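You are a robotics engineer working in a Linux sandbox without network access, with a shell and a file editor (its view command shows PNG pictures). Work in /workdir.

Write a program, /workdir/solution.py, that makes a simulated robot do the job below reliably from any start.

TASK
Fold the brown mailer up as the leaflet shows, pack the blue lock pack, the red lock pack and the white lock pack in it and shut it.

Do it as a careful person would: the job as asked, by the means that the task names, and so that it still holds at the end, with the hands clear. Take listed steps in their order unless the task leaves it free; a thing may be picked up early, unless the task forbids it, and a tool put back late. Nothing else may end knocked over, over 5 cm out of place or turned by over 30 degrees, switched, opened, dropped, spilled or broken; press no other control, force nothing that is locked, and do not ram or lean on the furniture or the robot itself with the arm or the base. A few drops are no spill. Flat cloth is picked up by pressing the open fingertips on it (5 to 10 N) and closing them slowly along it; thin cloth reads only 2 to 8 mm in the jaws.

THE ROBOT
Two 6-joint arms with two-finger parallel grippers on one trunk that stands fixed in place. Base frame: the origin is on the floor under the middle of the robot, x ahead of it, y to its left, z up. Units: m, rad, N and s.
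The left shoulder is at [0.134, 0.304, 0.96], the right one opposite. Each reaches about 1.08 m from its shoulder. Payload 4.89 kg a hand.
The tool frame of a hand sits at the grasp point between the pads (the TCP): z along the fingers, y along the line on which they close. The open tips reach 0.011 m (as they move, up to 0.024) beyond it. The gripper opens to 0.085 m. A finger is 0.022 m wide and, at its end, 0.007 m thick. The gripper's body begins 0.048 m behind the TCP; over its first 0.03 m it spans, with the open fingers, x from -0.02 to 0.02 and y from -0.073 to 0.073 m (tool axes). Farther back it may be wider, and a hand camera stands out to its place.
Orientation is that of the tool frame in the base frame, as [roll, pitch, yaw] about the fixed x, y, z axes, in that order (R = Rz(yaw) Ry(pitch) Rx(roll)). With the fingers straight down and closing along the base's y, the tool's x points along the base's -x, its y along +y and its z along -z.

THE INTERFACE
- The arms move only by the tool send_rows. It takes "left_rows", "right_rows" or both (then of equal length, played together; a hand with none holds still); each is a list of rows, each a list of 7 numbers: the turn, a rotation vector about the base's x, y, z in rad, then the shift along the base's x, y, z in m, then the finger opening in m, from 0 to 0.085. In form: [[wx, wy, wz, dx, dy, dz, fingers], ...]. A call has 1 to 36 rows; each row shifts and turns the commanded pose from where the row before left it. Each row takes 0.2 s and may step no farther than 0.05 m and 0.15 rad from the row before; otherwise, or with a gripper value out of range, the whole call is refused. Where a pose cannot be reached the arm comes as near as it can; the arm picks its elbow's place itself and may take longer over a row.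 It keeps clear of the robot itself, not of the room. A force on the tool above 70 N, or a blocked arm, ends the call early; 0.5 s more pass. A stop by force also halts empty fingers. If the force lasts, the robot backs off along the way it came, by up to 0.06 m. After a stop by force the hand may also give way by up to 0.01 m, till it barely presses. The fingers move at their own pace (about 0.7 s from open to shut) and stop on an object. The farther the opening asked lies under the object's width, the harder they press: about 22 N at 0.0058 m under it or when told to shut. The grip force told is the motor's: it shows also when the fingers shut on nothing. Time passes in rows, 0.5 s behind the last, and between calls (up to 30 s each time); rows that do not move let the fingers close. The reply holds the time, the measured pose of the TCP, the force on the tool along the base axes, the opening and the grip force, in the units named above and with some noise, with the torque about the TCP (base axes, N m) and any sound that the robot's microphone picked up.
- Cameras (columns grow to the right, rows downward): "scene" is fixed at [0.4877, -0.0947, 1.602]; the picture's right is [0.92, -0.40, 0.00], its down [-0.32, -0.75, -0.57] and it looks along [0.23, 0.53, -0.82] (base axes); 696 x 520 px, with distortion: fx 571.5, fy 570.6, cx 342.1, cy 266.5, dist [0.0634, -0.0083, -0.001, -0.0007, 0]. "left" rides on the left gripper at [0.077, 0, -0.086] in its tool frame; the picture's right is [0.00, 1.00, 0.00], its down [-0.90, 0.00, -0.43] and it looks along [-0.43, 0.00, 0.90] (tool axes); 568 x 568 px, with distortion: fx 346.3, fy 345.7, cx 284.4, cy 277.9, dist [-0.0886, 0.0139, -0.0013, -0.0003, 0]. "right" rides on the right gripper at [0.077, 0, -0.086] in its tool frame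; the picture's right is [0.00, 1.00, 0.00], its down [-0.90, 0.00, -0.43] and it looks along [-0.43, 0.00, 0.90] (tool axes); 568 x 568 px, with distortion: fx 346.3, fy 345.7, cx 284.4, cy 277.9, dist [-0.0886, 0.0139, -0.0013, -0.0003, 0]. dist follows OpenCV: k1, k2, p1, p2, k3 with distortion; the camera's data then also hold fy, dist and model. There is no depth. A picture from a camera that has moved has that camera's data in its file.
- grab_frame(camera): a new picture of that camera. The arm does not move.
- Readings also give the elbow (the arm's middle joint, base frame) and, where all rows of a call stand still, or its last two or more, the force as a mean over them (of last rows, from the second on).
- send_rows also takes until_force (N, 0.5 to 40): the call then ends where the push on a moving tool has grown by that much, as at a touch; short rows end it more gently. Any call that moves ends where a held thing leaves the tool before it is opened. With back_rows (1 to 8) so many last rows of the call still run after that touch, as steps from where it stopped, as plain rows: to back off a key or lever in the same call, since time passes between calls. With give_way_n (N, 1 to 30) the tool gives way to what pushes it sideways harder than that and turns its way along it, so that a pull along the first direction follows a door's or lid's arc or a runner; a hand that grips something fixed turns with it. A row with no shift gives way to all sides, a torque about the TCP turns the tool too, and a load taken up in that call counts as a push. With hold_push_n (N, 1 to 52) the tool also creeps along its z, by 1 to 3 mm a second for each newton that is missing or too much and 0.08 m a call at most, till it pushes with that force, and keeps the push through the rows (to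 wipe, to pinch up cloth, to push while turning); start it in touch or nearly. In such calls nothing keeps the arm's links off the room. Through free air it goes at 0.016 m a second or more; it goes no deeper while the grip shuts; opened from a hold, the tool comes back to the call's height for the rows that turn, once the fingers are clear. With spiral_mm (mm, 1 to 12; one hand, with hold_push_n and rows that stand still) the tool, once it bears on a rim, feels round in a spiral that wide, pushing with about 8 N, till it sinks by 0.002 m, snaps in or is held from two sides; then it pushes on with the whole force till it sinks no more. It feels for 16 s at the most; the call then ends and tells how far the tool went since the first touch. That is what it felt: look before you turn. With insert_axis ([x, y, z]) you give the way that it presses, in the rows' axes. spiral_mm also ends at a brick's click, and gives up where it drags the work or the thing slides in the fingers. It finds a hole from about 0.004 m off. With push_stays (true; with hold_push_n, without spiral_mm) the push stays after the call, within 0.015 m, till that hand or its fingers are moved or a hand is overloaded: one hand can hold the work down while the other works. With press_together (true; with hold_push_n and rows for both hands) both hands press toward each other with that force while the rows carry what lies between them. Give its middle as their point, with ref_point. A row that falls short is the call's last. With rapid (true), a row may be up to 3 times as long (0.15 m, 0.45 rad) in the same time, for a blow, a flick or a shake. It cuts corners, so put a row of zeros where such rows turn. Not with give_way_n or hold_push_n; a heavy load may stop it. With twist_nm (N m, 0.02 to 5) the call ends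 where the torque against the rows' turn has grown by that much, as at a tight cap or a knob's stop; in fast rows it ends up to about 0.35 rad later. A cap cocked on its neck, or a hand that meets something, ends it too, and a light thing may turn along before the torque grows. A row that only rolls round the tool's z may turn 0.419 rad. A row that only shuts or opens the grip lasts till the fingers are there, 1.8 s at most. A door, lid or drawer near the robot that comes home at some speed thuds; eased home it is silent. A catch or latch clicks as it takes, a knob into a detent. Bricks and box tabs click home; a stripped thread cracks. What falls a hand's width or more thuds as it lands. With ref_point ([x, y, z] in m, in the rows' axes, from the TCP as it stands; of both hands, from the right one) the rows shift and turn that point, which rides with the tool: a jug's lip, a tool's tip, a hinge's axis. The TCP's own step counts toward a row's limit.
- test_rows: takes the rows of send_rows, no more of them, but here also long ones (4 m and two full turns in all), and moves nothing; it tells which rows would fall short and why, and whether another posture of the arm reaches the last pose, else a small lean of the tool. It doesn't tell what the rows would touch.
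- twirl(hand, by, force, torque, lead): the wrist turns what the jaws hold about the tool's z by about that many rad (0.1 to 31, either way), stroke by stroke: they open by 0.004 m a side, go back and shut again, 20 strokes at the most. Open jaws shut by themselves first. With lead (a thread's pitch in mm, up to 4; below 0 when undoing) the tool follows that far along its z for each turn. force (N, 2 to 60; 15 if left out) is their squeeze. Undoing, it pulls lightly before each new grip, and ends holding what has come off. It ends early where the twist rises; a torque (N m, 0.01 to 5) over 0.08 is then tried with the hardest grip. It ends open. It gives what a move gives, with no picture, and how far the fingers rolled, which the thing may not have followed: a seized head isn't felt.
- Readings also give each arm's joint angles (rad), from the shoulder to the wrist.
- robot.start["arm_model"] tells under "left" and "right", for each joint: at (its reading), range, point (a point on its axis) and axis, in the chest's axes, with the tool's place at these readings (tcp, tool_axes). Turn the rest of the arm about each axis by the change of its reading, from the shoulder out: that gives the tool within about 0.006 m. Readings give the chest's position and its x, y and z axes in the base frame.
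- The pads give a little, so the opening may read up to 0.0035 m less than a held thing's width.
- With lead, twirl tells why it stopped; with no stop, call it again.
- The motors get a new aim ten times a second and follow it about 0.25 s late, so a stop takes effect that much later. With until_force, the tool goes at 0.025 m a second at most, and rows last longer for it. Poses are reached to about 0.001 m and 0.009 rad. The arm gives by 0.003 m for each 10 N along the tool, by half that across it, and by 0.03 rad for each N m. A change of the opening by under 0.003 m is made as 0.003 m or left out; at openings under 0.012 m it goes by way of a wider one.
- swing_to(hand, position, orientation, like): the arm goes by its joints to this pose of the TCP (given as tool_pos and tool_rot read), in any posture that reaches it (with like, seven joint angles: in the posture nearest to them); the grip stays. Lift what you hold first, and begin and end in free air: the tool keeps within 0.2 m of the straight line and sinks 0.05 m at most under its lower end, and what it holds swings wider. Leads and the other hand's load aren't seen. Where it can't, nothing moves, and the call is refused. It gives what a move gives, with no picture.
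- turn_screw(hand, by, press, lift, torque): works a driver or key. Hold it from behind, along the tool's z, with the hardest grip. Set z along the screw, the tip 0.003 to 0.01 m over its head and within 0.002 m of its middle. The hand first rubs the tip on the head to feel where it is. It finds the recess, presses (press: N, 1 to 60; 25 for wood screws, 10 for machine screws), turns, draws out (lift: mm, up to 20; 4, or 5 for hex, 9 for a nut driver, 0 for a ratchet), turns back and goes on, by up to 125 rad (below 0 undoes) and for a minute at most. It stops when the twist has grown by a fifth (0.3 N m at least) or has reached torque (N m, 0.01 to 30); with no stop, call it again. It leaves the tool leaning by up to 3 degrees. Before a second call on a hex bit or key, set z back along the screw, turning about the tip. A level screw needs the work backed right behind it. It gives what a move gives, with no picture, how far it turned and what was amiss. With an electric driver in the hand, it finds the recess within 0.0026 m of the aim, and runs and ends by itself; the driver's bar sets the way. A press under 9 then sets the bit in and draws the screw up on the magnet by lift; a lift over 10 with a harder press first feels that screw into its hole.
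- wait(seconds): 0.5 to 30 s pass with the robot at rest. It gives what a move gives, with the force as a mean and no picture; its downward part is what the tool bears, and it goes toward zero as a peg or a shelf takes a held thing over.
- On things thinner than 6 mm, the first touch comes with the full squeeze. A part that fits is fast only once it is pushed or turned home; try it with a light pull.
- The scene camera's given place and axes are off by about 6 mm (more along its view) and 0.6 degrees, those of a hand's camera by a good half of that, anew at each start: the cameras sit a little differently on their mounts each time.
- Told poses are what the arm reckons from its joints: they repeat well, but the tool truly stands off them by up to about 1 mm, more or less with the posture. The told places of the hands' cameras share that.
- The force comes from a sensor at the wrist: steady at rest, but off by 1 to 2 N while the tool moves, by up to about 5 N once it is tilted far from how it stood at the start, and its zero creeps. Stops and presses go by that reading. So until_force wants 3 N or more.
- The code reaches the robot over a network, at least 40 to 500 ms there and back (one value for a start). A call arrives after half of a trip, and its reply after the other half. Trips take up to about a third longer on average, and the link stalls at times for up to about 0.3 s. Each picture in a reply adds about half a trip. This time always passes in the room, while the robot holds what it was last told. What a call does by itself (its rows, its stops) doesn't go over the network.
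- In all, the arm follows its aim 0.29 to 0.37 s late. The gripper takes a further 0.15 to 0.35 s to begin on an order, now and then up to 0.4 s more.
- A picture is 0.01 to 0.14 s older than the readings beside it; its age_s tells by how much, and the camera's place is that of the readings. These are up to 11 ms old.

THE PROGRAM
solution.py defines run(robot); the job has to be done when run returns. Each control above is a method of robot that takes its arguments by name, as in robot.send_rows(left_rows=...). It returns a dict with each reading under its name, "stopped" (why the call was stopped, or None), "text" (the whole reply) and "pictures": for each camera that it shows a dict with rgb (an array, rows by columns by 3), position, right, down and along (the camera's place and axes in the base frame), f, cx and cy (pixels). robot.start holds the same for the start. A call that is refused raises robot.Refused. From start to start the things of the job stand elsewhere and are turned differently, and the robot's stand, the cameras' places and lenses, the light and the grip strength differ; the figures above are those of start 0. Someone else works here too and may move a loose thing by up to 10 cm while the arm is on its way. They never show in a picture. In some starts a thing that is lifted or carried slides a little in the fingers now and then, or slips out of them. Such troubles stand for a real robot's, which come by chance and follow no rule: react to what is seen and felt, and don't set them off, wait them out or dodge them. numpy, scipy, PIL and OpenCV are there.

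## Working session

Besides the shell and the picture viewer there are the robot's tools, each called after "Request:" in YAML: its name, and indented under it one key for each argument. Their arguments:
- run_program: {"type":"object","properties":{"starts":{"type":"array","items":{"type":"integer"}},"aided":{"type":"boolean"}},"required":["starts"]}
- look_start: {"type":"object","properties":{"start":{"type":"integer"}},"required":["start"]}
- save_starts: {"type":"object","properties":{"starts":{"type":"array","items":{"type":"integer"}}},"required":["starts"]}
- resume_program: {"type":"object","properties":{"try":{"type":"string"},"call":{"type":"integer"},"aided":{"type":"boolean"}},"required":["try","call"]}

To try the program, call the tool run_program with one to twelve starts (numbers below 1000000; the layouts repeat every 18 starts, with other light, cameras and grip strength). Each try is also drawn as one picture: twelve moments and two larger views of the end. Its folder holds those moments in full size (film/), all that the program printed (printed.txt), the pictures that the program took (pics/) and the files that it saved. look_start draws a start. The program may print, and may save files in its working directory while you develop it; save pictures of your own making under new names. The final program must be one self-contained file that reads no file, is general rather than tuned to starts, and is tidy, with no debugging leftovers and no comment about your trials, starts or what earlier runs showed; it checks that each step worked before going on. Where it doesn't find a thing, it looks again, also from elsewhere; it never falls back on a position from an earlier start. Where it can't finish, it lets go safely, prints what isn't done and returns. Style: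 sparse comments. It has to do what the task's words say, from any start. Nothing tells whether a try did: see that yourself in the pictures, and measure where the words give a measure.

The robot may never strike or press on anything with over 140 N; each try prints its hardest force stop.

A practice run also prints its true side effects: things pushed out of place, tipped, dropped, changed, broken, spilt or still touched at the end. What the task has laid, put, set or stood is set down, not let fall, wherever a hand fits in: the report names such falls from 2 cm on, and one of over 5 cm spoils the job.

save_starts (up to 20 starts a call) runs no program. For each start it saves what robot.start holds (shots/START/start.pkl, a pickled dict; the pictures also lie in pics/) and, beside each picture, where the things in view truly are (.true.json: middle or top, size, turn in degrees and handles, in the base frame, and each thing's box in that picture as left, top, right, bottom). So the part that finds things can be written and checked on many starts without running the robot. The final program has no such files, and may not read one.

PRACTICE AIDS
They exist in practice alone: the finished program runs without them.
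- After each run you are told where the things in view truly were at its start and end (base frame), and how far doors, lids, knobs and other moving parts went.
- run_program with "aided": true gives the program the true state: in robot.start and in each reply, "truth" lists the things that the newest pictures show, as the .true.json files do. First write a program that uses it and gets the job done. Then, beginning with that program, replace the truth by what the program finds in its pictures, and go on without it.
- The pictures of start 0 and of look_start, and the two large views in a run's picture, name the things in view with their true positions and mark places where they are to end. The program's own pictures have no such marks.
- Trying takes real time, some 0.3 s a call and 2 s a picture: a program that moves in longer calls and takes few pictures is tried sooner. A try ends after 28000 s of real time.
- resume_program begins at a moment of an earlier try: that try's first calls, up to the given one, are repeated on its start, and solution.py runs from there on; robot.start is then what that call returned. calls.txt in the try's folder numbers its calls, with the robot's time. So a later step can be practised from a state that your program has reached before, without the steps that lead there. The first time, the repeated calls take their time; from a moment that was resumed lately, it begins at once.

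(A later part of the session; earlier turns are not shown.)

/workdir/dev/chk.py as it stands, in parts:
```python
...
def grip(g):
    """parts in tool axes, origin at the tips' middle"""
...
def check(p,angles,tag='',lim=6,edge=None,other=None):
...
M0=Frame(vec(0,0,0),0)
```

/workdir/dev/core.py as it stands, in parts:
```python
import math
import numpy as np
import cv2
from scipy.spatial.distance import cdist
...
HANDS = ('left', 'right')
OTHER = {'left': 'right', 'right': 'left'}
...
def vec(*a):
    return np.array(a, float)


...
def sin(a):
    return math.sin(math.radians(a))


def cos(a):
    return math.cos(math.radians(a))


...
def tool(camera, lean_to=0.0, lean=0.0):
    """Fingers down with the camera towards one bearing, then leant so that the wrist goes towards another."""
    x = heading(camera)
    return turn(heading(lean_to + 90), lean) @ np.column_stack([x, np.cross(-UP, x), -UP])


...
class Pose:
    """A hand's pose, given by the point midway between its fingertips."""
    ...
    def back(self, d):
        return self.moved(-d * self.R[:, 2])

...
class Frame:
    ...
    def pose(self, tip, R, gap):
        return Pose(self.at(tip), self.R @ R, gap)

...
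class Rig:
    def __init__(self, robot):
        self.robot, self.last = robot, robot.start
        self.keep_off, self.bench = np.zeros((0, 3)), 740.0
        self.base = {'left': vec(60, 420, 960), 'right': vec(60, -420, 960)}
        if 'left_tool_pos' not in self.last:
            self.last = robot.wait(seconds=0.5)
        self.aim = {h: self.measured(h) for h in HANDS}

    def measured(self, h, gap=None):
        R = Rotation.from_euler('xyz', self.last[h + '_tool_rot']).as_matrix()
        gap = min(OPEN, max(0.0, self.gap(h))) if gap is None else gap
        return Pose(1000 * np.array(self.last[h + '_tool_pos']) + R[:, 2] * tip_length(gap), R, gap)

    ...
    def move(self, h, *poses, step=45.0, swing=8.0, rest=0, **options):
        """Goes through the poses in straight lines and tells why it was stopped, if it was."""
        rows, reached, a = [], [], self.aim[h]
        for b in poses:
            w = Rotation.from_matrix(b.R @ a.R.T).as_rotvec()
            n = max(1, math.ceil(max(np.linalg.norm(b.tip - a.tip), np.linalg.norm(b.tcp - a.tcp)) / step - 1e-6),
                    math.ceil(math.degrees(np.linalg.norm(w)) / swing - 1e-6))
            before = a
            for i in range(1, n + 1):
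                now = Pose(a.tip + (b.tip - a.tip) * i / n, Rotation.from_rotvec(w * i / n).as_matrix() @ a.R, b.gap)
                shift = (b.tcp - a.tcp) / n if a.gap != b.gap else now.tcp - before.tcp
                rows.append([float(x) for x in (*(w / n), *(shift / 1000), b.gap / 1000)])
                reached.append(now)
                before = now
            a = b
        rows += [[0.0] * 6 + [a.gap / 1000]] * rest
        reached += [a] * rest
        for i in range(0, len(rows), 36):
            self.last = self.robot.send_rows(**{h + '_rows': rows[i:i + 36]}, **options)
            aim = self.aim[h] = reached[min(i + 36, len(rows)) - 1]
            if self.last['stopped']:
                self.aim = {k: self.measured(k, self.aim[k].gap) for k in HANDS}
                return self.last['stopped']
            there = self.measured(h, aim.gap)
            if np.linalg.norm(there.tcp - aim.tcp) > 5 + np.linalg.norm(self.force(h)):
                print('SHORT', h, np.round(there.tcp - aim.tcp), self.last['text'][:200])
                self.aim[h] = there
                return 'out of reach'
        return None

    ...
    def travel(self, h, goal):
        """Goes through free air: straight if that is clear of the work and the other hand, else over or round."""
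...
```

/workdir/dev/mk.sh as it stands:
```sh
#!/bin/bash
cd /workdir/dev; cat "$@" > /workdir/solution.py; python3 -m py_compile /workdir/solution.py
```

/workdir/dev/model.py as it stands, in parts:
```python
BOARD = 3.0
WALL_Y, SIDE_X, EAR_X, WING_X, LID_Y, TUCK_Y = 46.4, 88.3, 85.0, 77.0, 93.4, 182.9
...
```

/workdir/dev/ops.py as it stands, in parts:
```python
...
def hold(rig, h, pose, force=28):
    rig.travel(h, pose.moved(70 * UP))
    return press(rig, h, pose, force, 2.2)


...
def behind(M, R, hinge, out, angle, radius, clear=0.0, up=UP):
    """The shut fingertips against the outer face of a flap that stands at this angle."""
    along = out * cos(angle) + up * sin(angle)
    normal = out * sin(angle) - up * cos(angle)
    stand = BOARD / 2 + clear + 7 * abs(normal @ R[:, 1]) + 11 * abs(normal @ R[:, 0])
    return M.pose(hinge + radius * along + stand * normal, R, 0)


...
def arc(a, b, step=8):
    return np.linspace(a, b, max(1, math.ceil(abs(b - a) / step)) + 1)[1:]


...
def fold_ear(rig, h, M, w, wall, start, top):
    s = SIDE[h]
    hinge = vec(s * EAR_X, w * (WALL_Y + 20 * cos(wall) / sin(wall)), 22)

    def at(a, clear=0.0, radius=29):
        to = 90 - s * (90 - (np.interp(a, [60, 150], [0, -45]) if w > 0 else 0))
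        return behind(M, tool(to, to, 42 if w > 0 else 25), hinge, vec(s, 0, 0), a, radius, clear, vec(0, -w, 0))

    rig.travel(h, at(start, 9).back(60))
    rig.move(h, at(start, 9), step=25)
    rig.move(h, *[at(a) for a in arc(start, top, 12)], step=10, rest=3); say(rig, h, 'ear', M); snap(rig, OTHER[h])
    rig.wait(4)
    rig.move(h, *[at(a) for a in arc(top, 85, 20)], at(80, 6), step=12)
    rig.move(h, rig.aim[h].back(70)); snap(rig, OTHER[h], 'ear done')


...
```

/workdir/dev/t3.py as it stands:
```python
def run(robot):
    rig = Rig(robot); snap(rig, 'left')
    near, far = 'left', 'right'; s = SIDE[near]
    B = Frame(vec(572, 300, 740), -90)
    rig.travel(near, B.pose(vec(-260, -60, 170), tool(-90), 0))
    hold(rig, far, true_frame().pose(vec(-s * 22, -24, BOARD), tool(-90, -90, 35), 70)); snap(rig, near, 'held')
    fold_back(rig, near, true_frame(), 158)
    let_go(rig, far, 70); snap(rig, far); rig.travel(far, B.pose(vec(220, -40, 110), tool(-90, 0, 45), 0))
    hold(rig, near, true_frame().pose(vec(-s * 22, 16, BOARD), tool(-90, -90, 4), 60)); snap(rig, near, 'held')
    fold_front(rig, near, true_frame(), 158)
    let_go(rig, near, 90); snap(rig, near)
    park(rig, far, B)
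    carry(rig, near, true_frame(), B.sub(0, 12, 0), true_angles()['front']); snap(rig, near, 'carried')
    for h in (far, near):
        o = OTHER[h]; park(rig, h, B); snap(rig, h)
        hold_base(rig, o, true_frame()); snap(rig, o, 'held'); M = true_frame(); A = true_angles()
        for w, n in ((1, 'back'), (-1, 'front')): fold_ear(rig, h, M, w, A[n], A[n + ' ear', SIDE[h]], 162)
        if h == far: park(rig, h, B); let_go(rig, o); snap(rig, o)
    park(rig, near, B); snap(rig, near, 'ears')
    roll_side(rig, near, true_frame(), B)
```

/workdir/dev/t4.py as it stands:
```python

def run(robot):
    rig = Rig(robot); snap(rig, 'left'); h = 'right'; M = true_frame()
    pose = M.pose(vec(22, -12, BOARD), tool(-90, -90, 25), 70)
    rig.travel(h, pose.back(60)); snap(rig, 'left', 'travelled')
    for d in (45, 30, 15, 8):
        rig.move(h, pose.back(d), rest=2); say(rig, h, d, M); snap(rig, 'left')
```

Request:
resume_program:
  try: "016_start0"
  call: 20
  aided: true

```text
start 0: the program ran to its end; ended at 295 s after 134 calls; force stops 0; side effects: none; picture: runs/023_start0/film.png
truly, at the start (base frame, m): brown mailer middle [0.656, 0.376, 0.741], turned -103.0 degrees; blue lock pack middle [0.774, 0.618, 0.751], turned -153.0 degrees; brown mailer inside top [0.66, 0.376, 0.743], turned -103.0 degrees; red lock pack middle [0.704, 0.088, 0.751], turned 175.0 degrees; white lock pack middle [0.865, 0.224, 0.751], turned -52.0 degrees; brown mailer left front ear middle [0.612, 0.493, 0.741], turned to -0.0 degrees (shut 90.0, open 0.0); brown mailer left wall top middle [0.686, 0.512, 0.741], turned to -0.0 degrees (shut 90.0, open 0.0); brown mailer left inner wall middle [0.692, 0.537, 0.741], turned to 0.0 degrees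 (shut 90.0, open 0.0); brown mailer left outer wall middle [0.68, 0.486, 0.741], turned to -0.0 degrees (shut 90.0, open 0.0); brown mailer front wall middle [0.588, 0.392, 0.741], turned to 0.0 degrees (shut 90.0, open 0.0); brown mailer left back ear middle [0.745, 0.464, 0.741], turned to 0.0 degrees (shut 90.0, open 0.0); brown mailer right front ear middle [0.566, 0.289, 0.741], turned to -0.0 degrees (shut 90.0, open 0.0); brown mailer back wall middle [0.724, 0.361, 0.741], turned to -0.0 degrees (shut 90.0, open 0.0); black rotor middle [0.667, -0.035, 0.749], turned -78.0 degrees; brown mailer right inner wall middle [0.62, 0.215, 0.741], turned to 0.0 degrees (shut 90.0, open 0.0); brown mailer right outer wall middle [0.632, 0.267, 0.741], turned to -0.0 degrees (shut 90.0, open 0.0)
truly, at the end (base frame, m): brown mailer middle [0.57, 0.303, 0.741], turned -89.0 degrees; blue lock pack middle [0.774, 0.618, 0.751], turned -153.0 degrees; brown mailer inside top [0.574, 0.303, 0.743], turned -89.0 degrees; red lock pack middle [0.704, 0.088, 0.751], turned 175.0 degrees; white lock pack middle [0.865, 0.224, 0.751], turned -52.0 degrees; brown mailer left lid wing middle [0.637, 0.397, 0.83], turned to -0.0 degrees (shut 90.0, open 0.0); brown mailer lid middle [0.638, 0.303, 0.829], turned to -23.5 degrees (shut 90.0, open 0.0); brown mailer tuck flap middle [0.666, 0.303, 0.887], turned to -1.2 degrees (shut 90.0, open 0.0); brown mailer left back ear middle [0.615, 0.408, 0.764], turned to 4.3 degrees (shut 90.0, open 0.0); brown mailer left front ear middle [0.512, 0.404, 0.764], turned to -32.1 degrees (shut 90.0, open 0.0); brown mailer left outer wall middle [0.569, 0.415, 0.742], turned to 0.6 degrees (shut 90.0, open 0.0); brown mailer left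 inner wall middle [0.568, 0.463, 0.758], turned to -0.3 degrees (shut 90.0, open 0.0); brown mailer left wall top middle [0.568, 0.441, 0.744], turned to 31.5 degrees (shut 90.0, open 0.0); brown mailer front wall middle [0.523, 0.302, 0.765], turned to 90.4 degrees (shut 90.0, open 0.0); brown mailer back wall middle [0.617, 0.303, 0.765], turned to 87.8 degrees (shut 90.0, open 0.0); brown mailer right lid wing middle [0.639, 0.21, 0.83], turned to 0.0 degrees (shut 90.0, open 0.0)
truly, parts that move: brown mailer left front ear turns from 90 (shut) to 0 (open) degrees: -0 at the start, -65.3 to -0 on the way, -32.1 at the end; brown mailer left wall top turns from 90 (shut) to 0 (open) degrees: -0 at the start, -0 to 64.2 on the way, 31.5 at the end; brown mailer left inner wall turns from 90 (shut) to 0 (open) degrees: 0 at the start, -0.3 to 10.8 on the way, -0.3 at the end; brown mailer left outer wall turns from 90 (shut) to 0 (open) degrees: -0 at the start, -0.1 to 3.5 on the way, 0.6 at the end; brown mailer front wall turns from 90 (shut) to 0 (open) degrees: 0 at the start, 0 to 156.9 on the way, 90.4 at the end; brown mailer left back ear turns from 90 (shut) to 0 (open) degrees: 0 at the start, -71.2 to 19.5 on the way, 4.3 at the end; brown mailer right front ear turns from 90 (shut) to 0 (open) degrees: -0 at the start, -65.3 to -0 on the way, -32.1 at the end; brown mailer back wall turns from 90 (shut) to 0 (open) degrees: -0 at the start, -0 to 158.4 on the way, 87.8 at the end
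fe=-32 rwt=1 
press right 13.1 23.7
[216] held [579. 352. 741.] -96.0 0 bw=92 fw=90 lbe=-39 lfe=-32 l=-24 rbe=4 rfe=-32 rwt=1 
[227] ear l err=[-10.5  -2.2   8.7] F=[-26.7  -7.   19.6] gap=0.0  
[227]  [568. 301. 741.] -90.0 0 bw=99 fw=90 lbe=19 lfe=-32 lwt=1 l=-25 rbe=4 tf=-1 
[235] ear done [568. 301. 741.] -90.0 0 bw=93 fw=90 lbe=4 lfe=-32 lwt=1 l=-24 rbe=4 
[243] ear l err=[-0.6 -1.1  0.3] F=[-0.4  1.1 -0.6] gap=0.0  
[243]  [568. 302. 741.] -90.0 0 bw=93 fw=90 lbe=4 lfe=-32 lwt=1 l=-24 rbe=4 
[251] ear done [568. 302. 741.] -90.0 0 bw=93 fw=90 lbe=4 lfe=-32 lwt=1 l=-24 rbe=4 
[254] ears [568. 302. 741.] -90.0 0 bw=93 fw=90 lbe=4 lfe=-32 lwt=1 l=-24 rbe=4 
[261] 45 l err=[-1.  -0.8 -0.3] F=[ 1.3  0.  -1.1] gap=0.0  
[261]  [568. 302. 741.] -90.0 0 bw=88 fw=90 lbe=4 lfe=-32 liw=11 low=4 lwt=64 l=-24 rbe=4 
[264] 88 l err=[-0.8 -0.8  0.2] F=[ 1.8  0.2 -0.3] gap=0.0  
[264]  [568. 302. 741.] -90.0 0 bw=88 fw=90 lbe=4 lfe=-32 lwt=32 l=-24 rbe=4 
[266] open l err=[0. 0. 0.] F=[2.4 0.2 0.4] gap=39.9 stopped in row 4 (right hand): the held thing left the tool; the commanded pose is now the measured one ['stopped in row 4 (right hand): the held thing left the tool; the commanded pose is now the measured one']
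[266]  [568. 302. 741.] -90.0 0 bw=88 fw=90 lbe=4 lfe=-32 lwt=32 l=-24 rbe=4 
[270] bent l err=[-6.3  1.9  6. ] F=[-17.6  -1.9  13. ] gap=49.0  
[270]  [569. 304. 741.] -90.0 0 bw=88 fw=90 lbe=4 lfe=-32 lwt=32 l=-24 rbe=4 
[270]  [569. 304. 741.] -90.0 0 bw=88 fw=90 lbe=4 lfe=-32 lwt=32 l=-24 rbe=4 
[275]  [570. 303. 741.] -89.0 0 bw=88 fw=90 lbe=4 lfe=-32 lwt=32 l=-24 tf=-1 
[279] upright l err=[0.  1.  0.3] F=[ 1.7 -0.5  0.8] gap=39.5  
[279]  [570. 303. 741.] -89.0 0 bw=88 fw=90 lbe=4 lfe=-32 lwt=32 l=-24 tf=-1 
[281] down l err=[0.5 0.7 0.1] F=[ 2.4 -0.7  0.9] gap=33.4  
[281]  [570. 303. 741.] -89.0 0 bw=88 fw=90 lbe=4 lfe=-32 lwt=32 l=-24 rfe=-32 tf=-1 
[284] 24 l err=[0.4 0.5 0.5] F=[ 2.7 -0.6  0.6] gap=23.6  
[284]  [570. 303. 741.] -89.0 0 bw=88 fw=90 lbe=4 lfe=-32 lwt=32 l=-24 rfe=-32 tf=-1 
[287] 14 l err=[1.  0.4 0.4] F=[ 2.7 -0.6  0.4] gap=13.7  
[287]  [570. 303. 741.] -89.0 0 bw=88 fw=90 lbe=4 lfe=-32 lwt=32 l=-24 rfe=-32 tf=-1 
[289] 7 l err=[0.6 0.1 0.1] F=[ 2.7 -0.5  0.6] gap=7.2  
[289]  [570. 303. 741.] -89.0 0 bw=88 fw=90 lbe=4 lfe=-32 lwt=32 l=-24 rfe=-32 tf=-1 
[292] open [570. 303. 741.] -89.0 0 bw=88 fw=90 lbe=4 lfe=-32 lwt=32 l=-24 rfe=-32 tf=-1 
[295] rolled [570. 303. 741.] -89.0 0 bw=88 fw=90 lbe=4 lfe=-32 lwt=32 l=-24 tf=-1
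```

```bash
cd /workdir; f=$(ls -d runs/*/ | tail -1); head -50 $f/printed.txt | cut -c1-150
```

```text
[40]  [607. 279. 742.] -1.0 0  
press right 9.5 24.1
[50] held [607. 279. 741.] -1.0 0  
[64]  [608. 278. 741.] -1.0 0 bw=96 l=1 tf=1 
[69] crease l err=[1.4 6.1 8.8] F=[-4.9 14.2 21. ] gap=0.0  
[71] crease l err=[2.3 6.2 9.3] F=[-3.2 15.1 25.2] gap=0.0  
[79]  [609. 277. 741.] 0.0 0 bw=158 lbe=-71 l=-47 rbe=-71 tf=-1 
[83] back done [609. 277. 741.] -1.0 0 bw=92 l=-24 rbe=-39 
[86]  [608. 278. 741.] -1.0 0 bw=92 l=-24 rbe=-39 tf=-1 
press left 13.3 27.1
[105] held [608. 278. 741.] -1.0 0 bw=92 lbe=-39 l=-24 rbe=-39 
[113]  [614. 284. 741.] -5.0 0 bw=91 fw=82 l=-24 rbe=-39 
[118] crease r err=[-0.9 -1.8  7.1] F=[ -7.3 -10.6  15. ] gap=0.0  
[119] crease r err=[-1.3  0.5  6.2] F=[-5.6 -3.2 11.2] gap=0.0  
[121] crease r err=[-0.3  1.2  4.9] F=[-4.1  0.3  7.2] gap=0.0  
[123] crease r err=[0.9 1.  4. ] F=[-1.2  0.3  6.7] gap=0.0  
[130]  [614. 284. 741.] -5.0 0 bw=91 fw=154 lbe=-39 lfe=-60 l=-24 rbe=-39 rfe=-60 
[134] front done [614. 284. 741.] -5.0 0 bw=91 fw=91 lbe=-39 lfe=-32 l=-24 rbe=-39 rfe=-32 
[137]  [610. 283. 741.] -6.0 0 bw=91 fw=91 lbe=-39 lfe=-32 l=-24 rbe=-39 rfe=-32 tf=-1 
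[145] pinch l err=[-0.1  0.   0.3] F=[ 0.3 -0.2  0.2] gap=2.7  
[154] carried [584. 299. 741.] -90.0 0 bw=90 fw=91 lbe=-39 lfe=-32 l=-24 rbe=-39 rfe=-32 tf=-1 
[155]  [584. 299. 741.] -90.0 0 bw=90 fw=91 lbe=-39 lfe=-32 l=-24 rbe=-39 rfe=-32 tf=-1 
press left 8.9 24.7
[164] held [584. 299. 741.] -90.0 0 bw=90 fw=91 lbe=-39 lfe=-32 l=-24 rbe=-39 rfe=-32 
[174] ear r err=[ 7.1 -1.1  8. ] F=[22.8 -6.1 15.3] gap=0.0  
[174]  [580. 355. 741.] -96.0 0 bw=99 fw=90 lbe=-39 l=-25 rbe=19 rfe=-32 rwt=2 tf=-1 
[183] ear done [580. 355. 741.] -96.0 0 bw=92 fw=90 lbe=-39 l=-25 rbe=4 rfe=-32 rwt=1 
[191] ear r err=[-0.2  0.5  0.4] F=[-0.2 -0.8 -0.7] gap=0.0  
[191]  [580. 355. 741.] -96.0 0 bw=92 fw=90 lbe=-39 l=-25 rbe=4 rfe=-32 rwt=1 
[199] ear done [580. 354. 741.] -96.0 0 bw=92 fw=90 lbe=-39 l=-25 rbe=4 rfe=-32 rwt=1 
[204]  [579. 352. 741.] -96.0 0 bw=92 fw=90 lbe=-39 l=-24 rbe=4 rfe=-32 rwt=1 tf=-1 
[207]  [579. 352. 741.] -96.0 0 fw=90 lbe=-39 lfe=-32 rfe=-32 rwt=1 
press right 13.1 23.7
[216] held [579. 352. 741.] -96.0 0 bw=92 fw=90 lbe=-39 lfe=-32 l=-24 rbe=4 rfe=-32 rwt=1 
[227] ear l err=[-10.5  -2.2   8.7] F=[-26.7  -7.   19.6] gap=0.0  
[227]  [568. 301. 741.] -90.0 0 bw=99 fw=90 lbe=19 lfe=-32 lwt=1 l=-25 rbe=4 tf=-1 
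[235] ear done [568. 301. 741.] -90.0 0 bw=93 fw=90 lbe=4 lfe=-32 lwt=1 l=-24 rbe=4 
[243] ear l err=[-0.6 -1.1  0.3] F=[-0.4  1.1 -0.6] gap=0.0  
[243]  [568. 302. 741.] -90.0 0 bw=93 fw=90 lbe=4 lfe=-32 lwt=1 l=-24 rbe=4 
[251] ear done [568. 302. 741.] -90.0 0 bw=93 fw=90 lbe=4 lfe=-32 lwt=1 l=-24 rbe=4 
[254] ears [568. 302. 741.] -90.0 0 bw=93 fw=90 lbe=4 lfe=-32 lwt=1 l=-24 rbe=4 
[261] 45 l err=[-1.  -0.8 -0.3] F=[ 1.3  0.  -1.1] gap=0.0  
[261]  [568. 302. 741.] -90.0 0 bw=88 fw=90 lbe=4 lfe=-32 liw=11 low=4 lwt=64 l=-24 rbe=4 
[264] 88 l err=[-0.8 -0.8  0.2] F=[ 1.8  0.2 -0.3] gap=0.0  
[264]  [568. 302. 741.] -90.0 0 bw=88 fw=90 lbe=4 lfe=-32 lwt=32 l=-24 rbe=4 
[266] open l err=[0. 0. 0.] F=[2.4 0.2 0.4] gap=39.9 stopped in row 4 (right hand): the held thing left the tool; the commanded pose is now the measur
[266]  [568. 302. 741.] -90.0 0 bw=88 fw=90 lbe=4 lfe=-32 lwt=32 l=-24 rbe=4 
[270] bent l err=[-6.3  1.9  6. ] F=[-17.6  -1.9  13. ] gap=49.0  
[270]  [569. 304. 741.] -90.0 0 bw=88 fw=90 lbe=4 lfe=-32 lwt=32 l=-24 rbe=4 
[270]  [569. 304. 741.] -90.0 0 bw=88 fw=90 lbe=4 lfe=-32 lwt=32 l=-24 rbe=4 
```

```bash
cd /workdir
python3 - <<'EOF'
s=open('dev/core.py').read()
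old=s[s.index("            if self.last['stopped']:\n"):s.index("            there = self.measured(h, aim.gap)")]
new='''            stopped = self.last['stopped']
            if stopped:
                other = self.aim[OTHER[h]]
                self.aim = {k: self.measured(k, self.aim[k].gap) for k in HANDS}
                if 'left the tool' not in stopped or self.carrying:
                    return stopped
                # Fingers that only press on the card are sometimes taken for a grip.
                print('resume after', stopped[:60])
                self.move(OTHER[h], other, step=5)
                done = re.search(r'row (\\d+)', stopped)
                todo = reached[min(i + (int(done[1]) if done else 1), len(rows) - 1):]
                return self.move(h, *todo, step=step, swing=swing, **options)
'''
s=s.replace(old,new).replace("import math\n","import math\nimport re\n").replace("self.keep_off, self.bench = np.zeros((0, 3)), 740.0","self.keep_off, self.bench, self.carrying = np.zeros((0, 3)), 740.0, False")
open('dev/core.py','w').write(s)
s=open('dev/ops.py').read()
i,j=s.index("    hinge = vec(s * EAR_X, w *"),s.index("    rig.travel(h, at(start, 9)")
s=s[:i]+'''    R = tool(-90, 90 - 90 * s, 48)

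    def at(a, clear=0.0, radius=32):
        z = np.interp(a, [0, 70], [11, 16])
        return behind(M, R, vec(s * EAR_X, w * (WALL_Y + (z + 4) * cos(wall) / sin(wall)), z), vec(s, 0, 0), a, radius, clear, vec(0, -w, 0))

'''+s[j:]
open('dev/ops.py','w').write(s)
s=open('dev/t3.py').read()
s=s.replace("pose(vec(-s * 22, 16, BOARD), tool(-90, -90, 4), 60))","pose(vec(-s * 18, 11, BOARD), tool(-90, 90, 9), 60), 36)")
open('dev/t3.py','w').write(s)
i,j=s.index("    rig.travel(near, B.pose(vec(-260"),s.index("    hold(rig, near")
open('dev/t4.py','w').write(s[:i]+s[j:])
EOF
cat > /tmp/c1.py <<'EOF'
exec(open('/workdir/dev/chk.py').read()); exec(open('/workdir/dev/ops.py').read())
for wall in (84,93):
    A={'front':wall,'back':wall,'lid':-24}
    H=Pose(vec(-22,12,3),tool(-90,-90,12),36); check(H,A,'holder')
    for w,name in ((1,'back ear'),(-1,'front ear')):
        for f in (-39,0,45,90,120,160):
            R=tool(-90,0,48); z=np.interp(f,[0,70],[11,16])
            p=behind(M0,R,vec(85,w*(46.4+(z+4)/math.tan(math.radians(wall))),z),vec(1,0,0),f,32,9*(f<-30),vec(0,-w,0))
            A[name,1]=f; check(p,A,f'{name} {f}',other=H,lim=3)
        A[name,1]=90
check(Pose(vec(18,11,3),tool(-90,90,9),60),{'front':158,'back':92,'lid':-24},'front holder')
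EOF
python3 /tmp/c1.py; dev/mk.sh core.py model.py dbg.py ops.py t4.py; awk '$2>84 && $2<92' runs/023_start0/calls.txt
```

```text
holder [-22.  12.   3.] f-1~base:-1 f+1~base:-1 f+1~bench:1 f-1~bench:1
back ear -39 [96. 85. 11.] f-1~back ear+1:-1 l+1~wing+1:-1 f+1~back ear+1:-1 f-1~bench:6 OTHER:92
back ear 0 [117.  60.  11.] f+1~back ear+1:-1 f-1~back ear+1:-0 f-1~bench:6 OTHER:97
back ear 45 [117.  35.  14.] f+1~back ear+1:0 OTHER:89
back ear 90 [91. 17. 16.] f+1~back ear+1:-0 OTHER:63
back ear 120 [79. 15. 16.] f+1~back ear+1:-0 OTHER:50
back ear 160 [60. 25. 16.] f+1~back ear+1:-0 f-1~back ear+1:1 OTHER:32
front ear -39 [ 96. -85.  11.] f-1~front ear+1:-1 f+1~front ear+1:-1 f-1~bench:6 OTHER:84
front ear 0 [117. -60.  11.] f+1~front ear+1:-1 f-1~front ear+1:-0 f-1~bench:6 OTHER:92
front ear 45 [117. -35.  14.] f+1~front ear+1:0 OTHER:88
front ear 90 [ 91. -17.  16.] f+1~front ear+1:-0 OTHER:62
front ear 120 [ 79. -15.  16.] f+1~front ear+1:-0 OTHER:50
front ear 160 [ 60. -25.  16.] f+1~front ear+1:-0 f-1~front ear+1:1 OTHER:31
holder [-22.  12.   3.] f-1~base:-1 f+1~base:-1 f+1~bench:1 f-1~bench:1
back ear -39 [96. 83. 11.] f-1~back ear+1:-1 f+1~back ear+1:-1 l+1~wing+1:0 f-1~bench:6 OTHER:91
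back ear 0 [117.  58.  11.] f-1~back ear+1:-1 f+1~back ear+1:-0 f-1~outer+1:3 f-1~bench:6 OTHER:96
back ear 45 [117.  32.  14.] f+1~back ear+1:0 OTHER:89
back ear 90 [91. 13. 16.] f+1~back ear+1:-0 OTHER:63
back ear 120 [79. 12. 16.] f+1~back ear+1:-0 OTHER:50
back ear 160 [60. 22. 16.] f+1~back ear+1:-0 f-1~back ear+1:2 OTHER:32
front ear -39 [ 96. -83.  11.] f-1~front ear+1:-1 f+1~front ear+1:-1 f-1~bench:6 OTHER:82
front ear 0 [117. -58.  11.] f-1~front ear+1:-1 f+1~front ear+1:-0 f-1~outer+1:3 f-1~bench:6 OTHER:91
front ear 45 [117. -32.  14.] f+1~front ear+1:0 OTHER:88
front ear 90 [ 91. -13.  16.] f+1~front ear+1:-0 OTHER:62
front ear 120 [ 79. -12.  16.] f+1~front ear+1:-0 OTHER:50
front ear 160 [ 60. -22.  16.] f+1~front ear+1:-0 f-1~front ear+1:2 OTHER:31
front holder [18. 11.  3.] f-1~base:-1 f+1~base:-1 box~lid:-1 box~tuck:-1 f-1~bench:1 f+1~bench:1 body~lid:3 f+1~front:5 f-1~front:5 l+1~back:6 l-1~back:6 l-1~lid:6 l+1~lid:6
40 84.9 s send_rows
41 86.1 s send_rows
42 86.2 s grab_frame
43 89.7 s send_rows
```

```bash
cd /workdir; python3 - <<'EOF'
s=open('dev/ops.py').read()
s=s.replace("""    rig.travel(h, at(start, 9).back(60))
    rig.move(h, at(start, 9), step=25)
    rig.move(h, *[at(a) for a in arc(start, top, 12)]""","""    ready = at(0, 8 + 42 * sin(max(0, -start)), 27)
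    rig.travel(h, ready.back(60))
    rig.move(h, ready, step=25)
    rig.move(h, *[at(a) for a in arc(-1, top, 12)]""")
open('dev/ops.py','w').write(s)
EOF
dev/mk.sh core.py model.py dbg.py ops.py t4.py; awk '$2>86 && $2<100' runs/023_start0/calls.txt
```

```text
41 86.1 s send_rows
42 86.2 s grab_frame
43 89.7 s send_rows
44 98.0 s send_rows
```

Request:
resume_program:
  try: "023_start0"
  call: 43
  aided: true

```text
start 0: the program ran to its end; ended at 302 s after 120 calls; force stops 0; side effects: none; picture: runs/024_start0/film.png
truly, at the start (base frame, m): brown mailer middle [0.656, 0.376, 0.741], turned -103.0 degrees; blue lock pack middle [0.774, 0.618, 0.751], turned -153.0 degrees; brown mailer inside top [0.66, 0.376, 0.743], turned -103.0 degrees; red lock pack middle [0.704, 0.088, 0.751], turned 175.0 degrees; white lock pack middle [0.865, 0.224, 0.751], turned -52.0 degrees; brown mailer left front ear middle [0.612, 0.493, 0.741], turned to -0.0 degrees (shut 90.0, open 0.0); brown mailer left wall top middle [0.686, 0.512, 0.741], turned to -0.0 degrees (shut 90.0, open 0.0); brown mailer left inner wall middle [0.692, 0.537, 0.741], turned to 0.0 degrees (shut 90.0, open 0.0); brown mailer left outer wall middle [0.68, 0.486, 0.741], turned to -0.0 degrees (shut 90.0, open 0.0); brown mailer front wall middle [0.588, 0.392, 0.741], turned to 0.0 degrees (shut 90.0, open 0.0); brown mailer left back ear middle [0.745, 0.464, 0.741], turned to 0.0 degrees (shut 90.0, open 0.0); brown mailer right front ear middle [0.566, 0.289, 0.741], turned to -0.0 degrees (shut 90.0, open 0.0); brown mailer back wall middle [0.724, 0.361, 0.741], turned to -0.0 degrees (shut 90.0, open 0.0); black rotor middle [0.667, -0.035, 0.749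], turned -78.0 degrees; brown mailer right inner wall middle [0.62, 0.215, 0.741], turned to 0.0 degrees (shut 90.0, open 0.0); brown mailer right outer wall middle [0.632, 0.267, 0.741], turned to -0.0 degrees (shut 90.0, open 0.0)
truly, at the end (base frame, m): brown mailer middle [0.585, 0.299, 0.741], turned -90.0 degrees; blue lock pack middle [0.774, 0.618, 0.751], turned -153.0 degrees; brown mailer inside top [0.589, 0.299, 0.743], turned -90.0 degrees; red lock pack middle [0.697, 0.088, 0.751], turned 176.0 degrees; white lock pack middle [0.865, 0.224, 0.751], turned -52.0 degrees; brown mailer left wall top middle [0.585, 0.385, 0.789], turned to 77.2 degrees (shut 90.0, open 0.0); brown mailer left lid wing middle [0.659, 0.393, 0.828], turned to 0.0 degrees (shut 90.0, open 0.0); brown mailer left inner wall middle [0.585, 0.381, 0.767], turned to 101.7 degrees (shut 90.0, open 0.0); brown mailer left outer wall middle [0.585, 0.388, 0.765], turned to 89.5 degrees (shut 90.0, open 0.0); brown mailer left front ear middle [0.556, 0.384, 0.765], turned to 89.3 degrees (shut 90.0, open 0.0); brown mailer left back ear middle [0.614, 0.384, 0.765], turned to 89.3 degrees (shut 90.0, open 0.0); brown mailer lid middle [0.659, 0.299, 0.827], turned to -24.2 degrees (shut 90.0, open 0.0); brown mailer tuck flap middle [0.691, 0.299, 0.883], turned to -1.2 degrees (shut 90.0, open 0.0); brown mailer front wall middle [0.536, 0.299, 0.765], turned to 84.2 degrees (shut 90.0, open 0.0); brown mailer back wall middle [0.634, 0.299, 0.765], turned to 84.2 degrees (shut 90.0, open 0.0); brown mailer right lid wing middle [0.659, 0.206, 0.828], turned to 0.0 degrees (shut 90.0, open 0.0)
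truly, parts that move: brown mailer left front ear turns from 90 (shut) to 0 (open) degrees: -0 at the start, -67 to 160.6 on the way, 89.3 at the end; brown mailer left wall top turns from 90 (shut) to 0 (open) degrees: -0 at the start, -0 to 93.8 on the way, 77.2 at the end; brown mailer left inner wall turns from 90 (shut) to 0 (open) degrees: 0 at the start, 0 to 103.5 on the way, 101.7 at the end; brown mailer left outer wall turns from 90 (shut) to 0 (open) degrees: -0 at the start, -0.1 to 91.9 on the way, 89.5 at the end; brown mailer front wall turns from 90 (shut) to 0 (open) degrees: 0 at the start, 0 to 157.4 on the way, 84.2 at the end; brown mailer left back ear turns from 90 (shut) to 0 (open) degrees: 0 at the start, -71.2 to 160.2 on the way, 89.3 at the end; brown mailer right front ear turns from 90 (shut) to 0 (open) degrees: -0 at the start, -67 to 157.6 on the way, 91.8 at the end; brown mailer back wall turns from 90 (shut) to 0 (open) degrees: -0 at the start, -0 to 158.4 on the way, 84.2 at the end
.6 -0.8] gap=0.0  
[230]  [584. 299. 741.] -90.0 0 bw=84 fw=84 lbe=160 lfe=-33 l=-24 rbe=94 rfe=92 
[238] ear done [584. 299. 741.] -90.0 0 bw=84 fw=84 lbe=94 l=-24 rbe=94 rfe=92 
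[246] ear l err=[ 0.9  0.3 -1. ] F=[-0.8  2.  -0.5] gap=0.0  
[246]  [584. 299. 741.] -90.0 0 bw=84 fw=84 lbe=94 lfe=161 l=-24 rbe=94 rfe=92 
[254] ear done [584. 299. 741.] -90.0 0 bw=84 fw=84 lbe=94 lfe=94 l=-24 rbe=94 rfe=92 
[256] ears [584. 299. 741.] -90.0 0 bw=84 fw=84 lbe=94 lfe=94 l=-24 rbe=94 rfe=92 
[264] 45 l err=[-0.1 -0.4 -1.2] F=[-0.   0.2 -0.8] gap=0.0  
[264]  [585. 298. 741.] -90.0 0 bw=84 fw=84 lbe=94 lfe=94 liw=7 low=41 lwt=8 l=-24 rbe=94 rfe=92 
[267] 88 l err=[ 0.2 -0.2 -0.2] F=[-0.3 -0.1 -0.2] gap=0.0  
[267]  [585. 298. 741.] -90.0 0 bw=84 fw=84 lbe=94 lfe=94 liw=5 low=82 lwt=6 l=-24 rbe=94 rfe=92 
[270] open l err=[ 0.6 -0.1  0. ] F=[0.2 0.2 0.5] gap=39.9  
[270]  [585. 298. 741.] -90.0 0 bw=84 fw=84 lbe=94 lfe=94 liw=4 low=84 lwt=5 l=-24 rbe=94 rfe=92 
[273] bent l err=[-0.7 -0.5  0.9] F=[-2.3  0.4  2.2] gap=41.0  
[273]  [585. 298. 741.] -90.0 0 bw=83 fw=83 lbe=106 lfe=106 liw=11 low=92 lwt=50 l=-24 rbe=94 rfe=92 
[273]  [585. 298. 741.] -90.0 0 bw=83 fw=83 lbe=106 lfe=106 liw=11 low=92 lwt=50 l=-24 rbe=94 rfe=92 
resume after stopped in row 2 (right hand): the held thing left the tool;
[280]  [585. 290. 741.] -90.0 0 bw=83 fw=83 lbe=94 lfe=94 liw=7 low=91 lwt=46 l=-24 rfe=92 tf=-1 
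[284] upright l err=[0.2 0.5 1.1] F=[ 1.  -0.5  4.4] gap=40.3  
[284]  [585. 285. 741.] -90.0 0 bw=84 fw=84 lbe=94 lfe=93 liw=38 low=91 lwt=92 l=-24 rfe=92 tf=-1 
[286] down l err=[-0.1  0.1 -0.1] F=[ 1.4 -0.8  2.6] gap=34.6  
[286]  [584. 297. 741.] -90.0 0 bw=84 fw=84 lbe=90 lfe=90 liw=53 low=88 lwt=94 l=-24 rbe=93 rfe=92 
[288] 24 l err=[ 0.   0.4 -0.7] F=[ 1.1 -0.8  0.8] gap=24.3  
[288]  [585. 299. 742.] -90.0 0 bw=84 fw=84 lbe=90 lfe=90 liw=63 low=89 lwt=94 l=-24 rbe=93 rfe=92 
resume after stopped in row 7 (left hand): the held thing left the tool; 
[294] 14 l err=[ 0.2  0.2 -0.3] F=[ 0.6 -0.7  0.4] gap=13.7  
[294]  [585. 297. 741.] -90.0 0 bw=84 fw=84 lbe=89 lfe=89 liw=104 low=90 lwt=75 l=-24 rbe=93 rfe=92 
[296] 7 l err=[-0.1  0.1 -0. ] F=[ 1.1 -0.5  0.6] gap=9.1  
[296]  [585. 299. 742.] -90.0 0 bw=84 fw=84 lbe=89 lfe=89 liw=104 low=90 lwt=77 l=-24 rbe=93 rfe=92 
[298] open [585. 299. 741.] -90.0 0 bw=84 fw=84 lbe=89 lfe=89 liw=102 low=90 lwt=77 l=-24 rbe=93 rfe=92 
[302] rolled [585. 299. 741.] -90.0 0 bw=84 fw=84 lbe=89 lfe=89 liw=102 low=90 lwt=77 l=-24 tf=-1
```

```bash
cd /workdir; f=$(ls -d runs/*/ | tail -1); head -24 $f/printed.txt | cut -c1-130
```

```text
[90]  [608. 278. 741.] -1.0 0 bw=92 lbe=-39 l=-24 rbe=-39 tf=-1 
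press left 15.0 34.8
[104] held [609. 278. 741.] -1.0 0 bw=83 lbe=-39 l=-24 rbe=-39 
[114]  [610. 281. 741.] -2.0 0 bw=82 fw=93 l=-24 rbe=-39 
[120] crease r err=[ 0.2 -1.   8.6] F=[ -4.4 -11.   13. ] gap=0.0  
[121] crease r err=[0.4 2.  7.8] F=[-2.6 -2.5 11. ] gap=0.0  
[123] crease r err=[0.6 2.2 6.1] F=[-0.9  1.6  7.9] gap=0.0  
[125] crease r err=[0.9 1.2 5. ] F=[ 1.1 -0.1  6. ] gap=0.0  
[132]  [610. 281. 741.] -2.0 0 bw=82 fw=154 lbe=-39 lfe=-60 l=-24 rbe=-39 rfe=-60 
[137] front done [610. 281. 741.] -2.0 0 bw=82 fw=91 lbe=-39 lfe=-33 l=-24 rbe=-39 rfe=-33 
resume after stopped in row 2 (left hand): the held thing left the tool; 
[141]  [610. 280. 741.] -2.0 0 bw=82 fw=91 lbe=-39 lfe=-33 l=-24 rbe=-39 rfe=-33 tf=-1 
[151] pinch l err=[-0.2 -0.3  0.2] F=[0.3 0.1 0.1] gap=2.7  
[159] carried [584. 299. 741.] -90.0 0 bw=82 fw=91 lbe=-38 lfe=-33 l=-24 rfe=-33 tf=-1 
[161]  [584. 299. 741.] -90.0 0 bw=82 fw=91 lbe=-38 lfe=-33 l=-24 rfe=-33 tf=-1 
press left 8.9 24.3
[169] held [584. 299. 741.] -90.0 0 bw=82 fw=91 lbe=-38 lfe=-33 l=-24 rbe=-39 rfe=-33 
[178] ear r err=[ 0.3 -0.5  1.1] F=[ 0.4 -2.3 -1.3] gap=0.0  
[178]  [584. 299. 741.] -90.0 0 bw=82 fw=91 lbe=-38 l=-24 rbe=160 rfe=-33 
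[186] ear done [584. 299. 741.] -90.0 0 bw=82 fw=91 lbe=-38 lfe=-33 l=-24 rbe=94 
[194] ear r err=[0.4 0.1 0.3] F=[ 0.3 -0.7 -1. ] gap=0.0  
[194]  [584. 299. 741.] -90.0 0 bw=82 fw=86 lbe=-38 lfe=-33 l=-24 rbe=94 rfe=158 
[201] ear done [584. 299. 741.] -90.0 0 bw=82 fw=84 lbe=-38 lfe=-33 l=-24 rbe=94 rfe=92 
resume after stopped in row 2 (left hand): the held thing left the tool; 
```

```bash
cd /workdir; ls dev runs | head -100; cat dev/mk.sh
```

```text
dev:
base.py
blank.png
chk.py
core.py
dbg.py
e1.py
e2.py
e3.py
e4.py
e5.py
e6.py
e7.py
grip.png
kin.py
lay.png
leaf.png
m0.png
m1.png
m2.png
mk.sh
model.py
mont.py
ops.py
ortho.png
t1.py
t2.py
t3.py
t4.py
top.png
vis0.py

runs:
002_start0
003_start0
004_start0
005_start0
006_start0
007_start0
008_start0
009_start0
010_start0
011_start0
012_start0
013_start0
014_start0
015_start0
016_start0
017_start0
018_start0
019_start0
020_start0
021_start0
022_start0
023_start0
024_start0
#!/bin/bash
cd /workdir/dev; cat "$@" > /workdir/solution.py; python3 -m py_compile /workdir/solution.py
```

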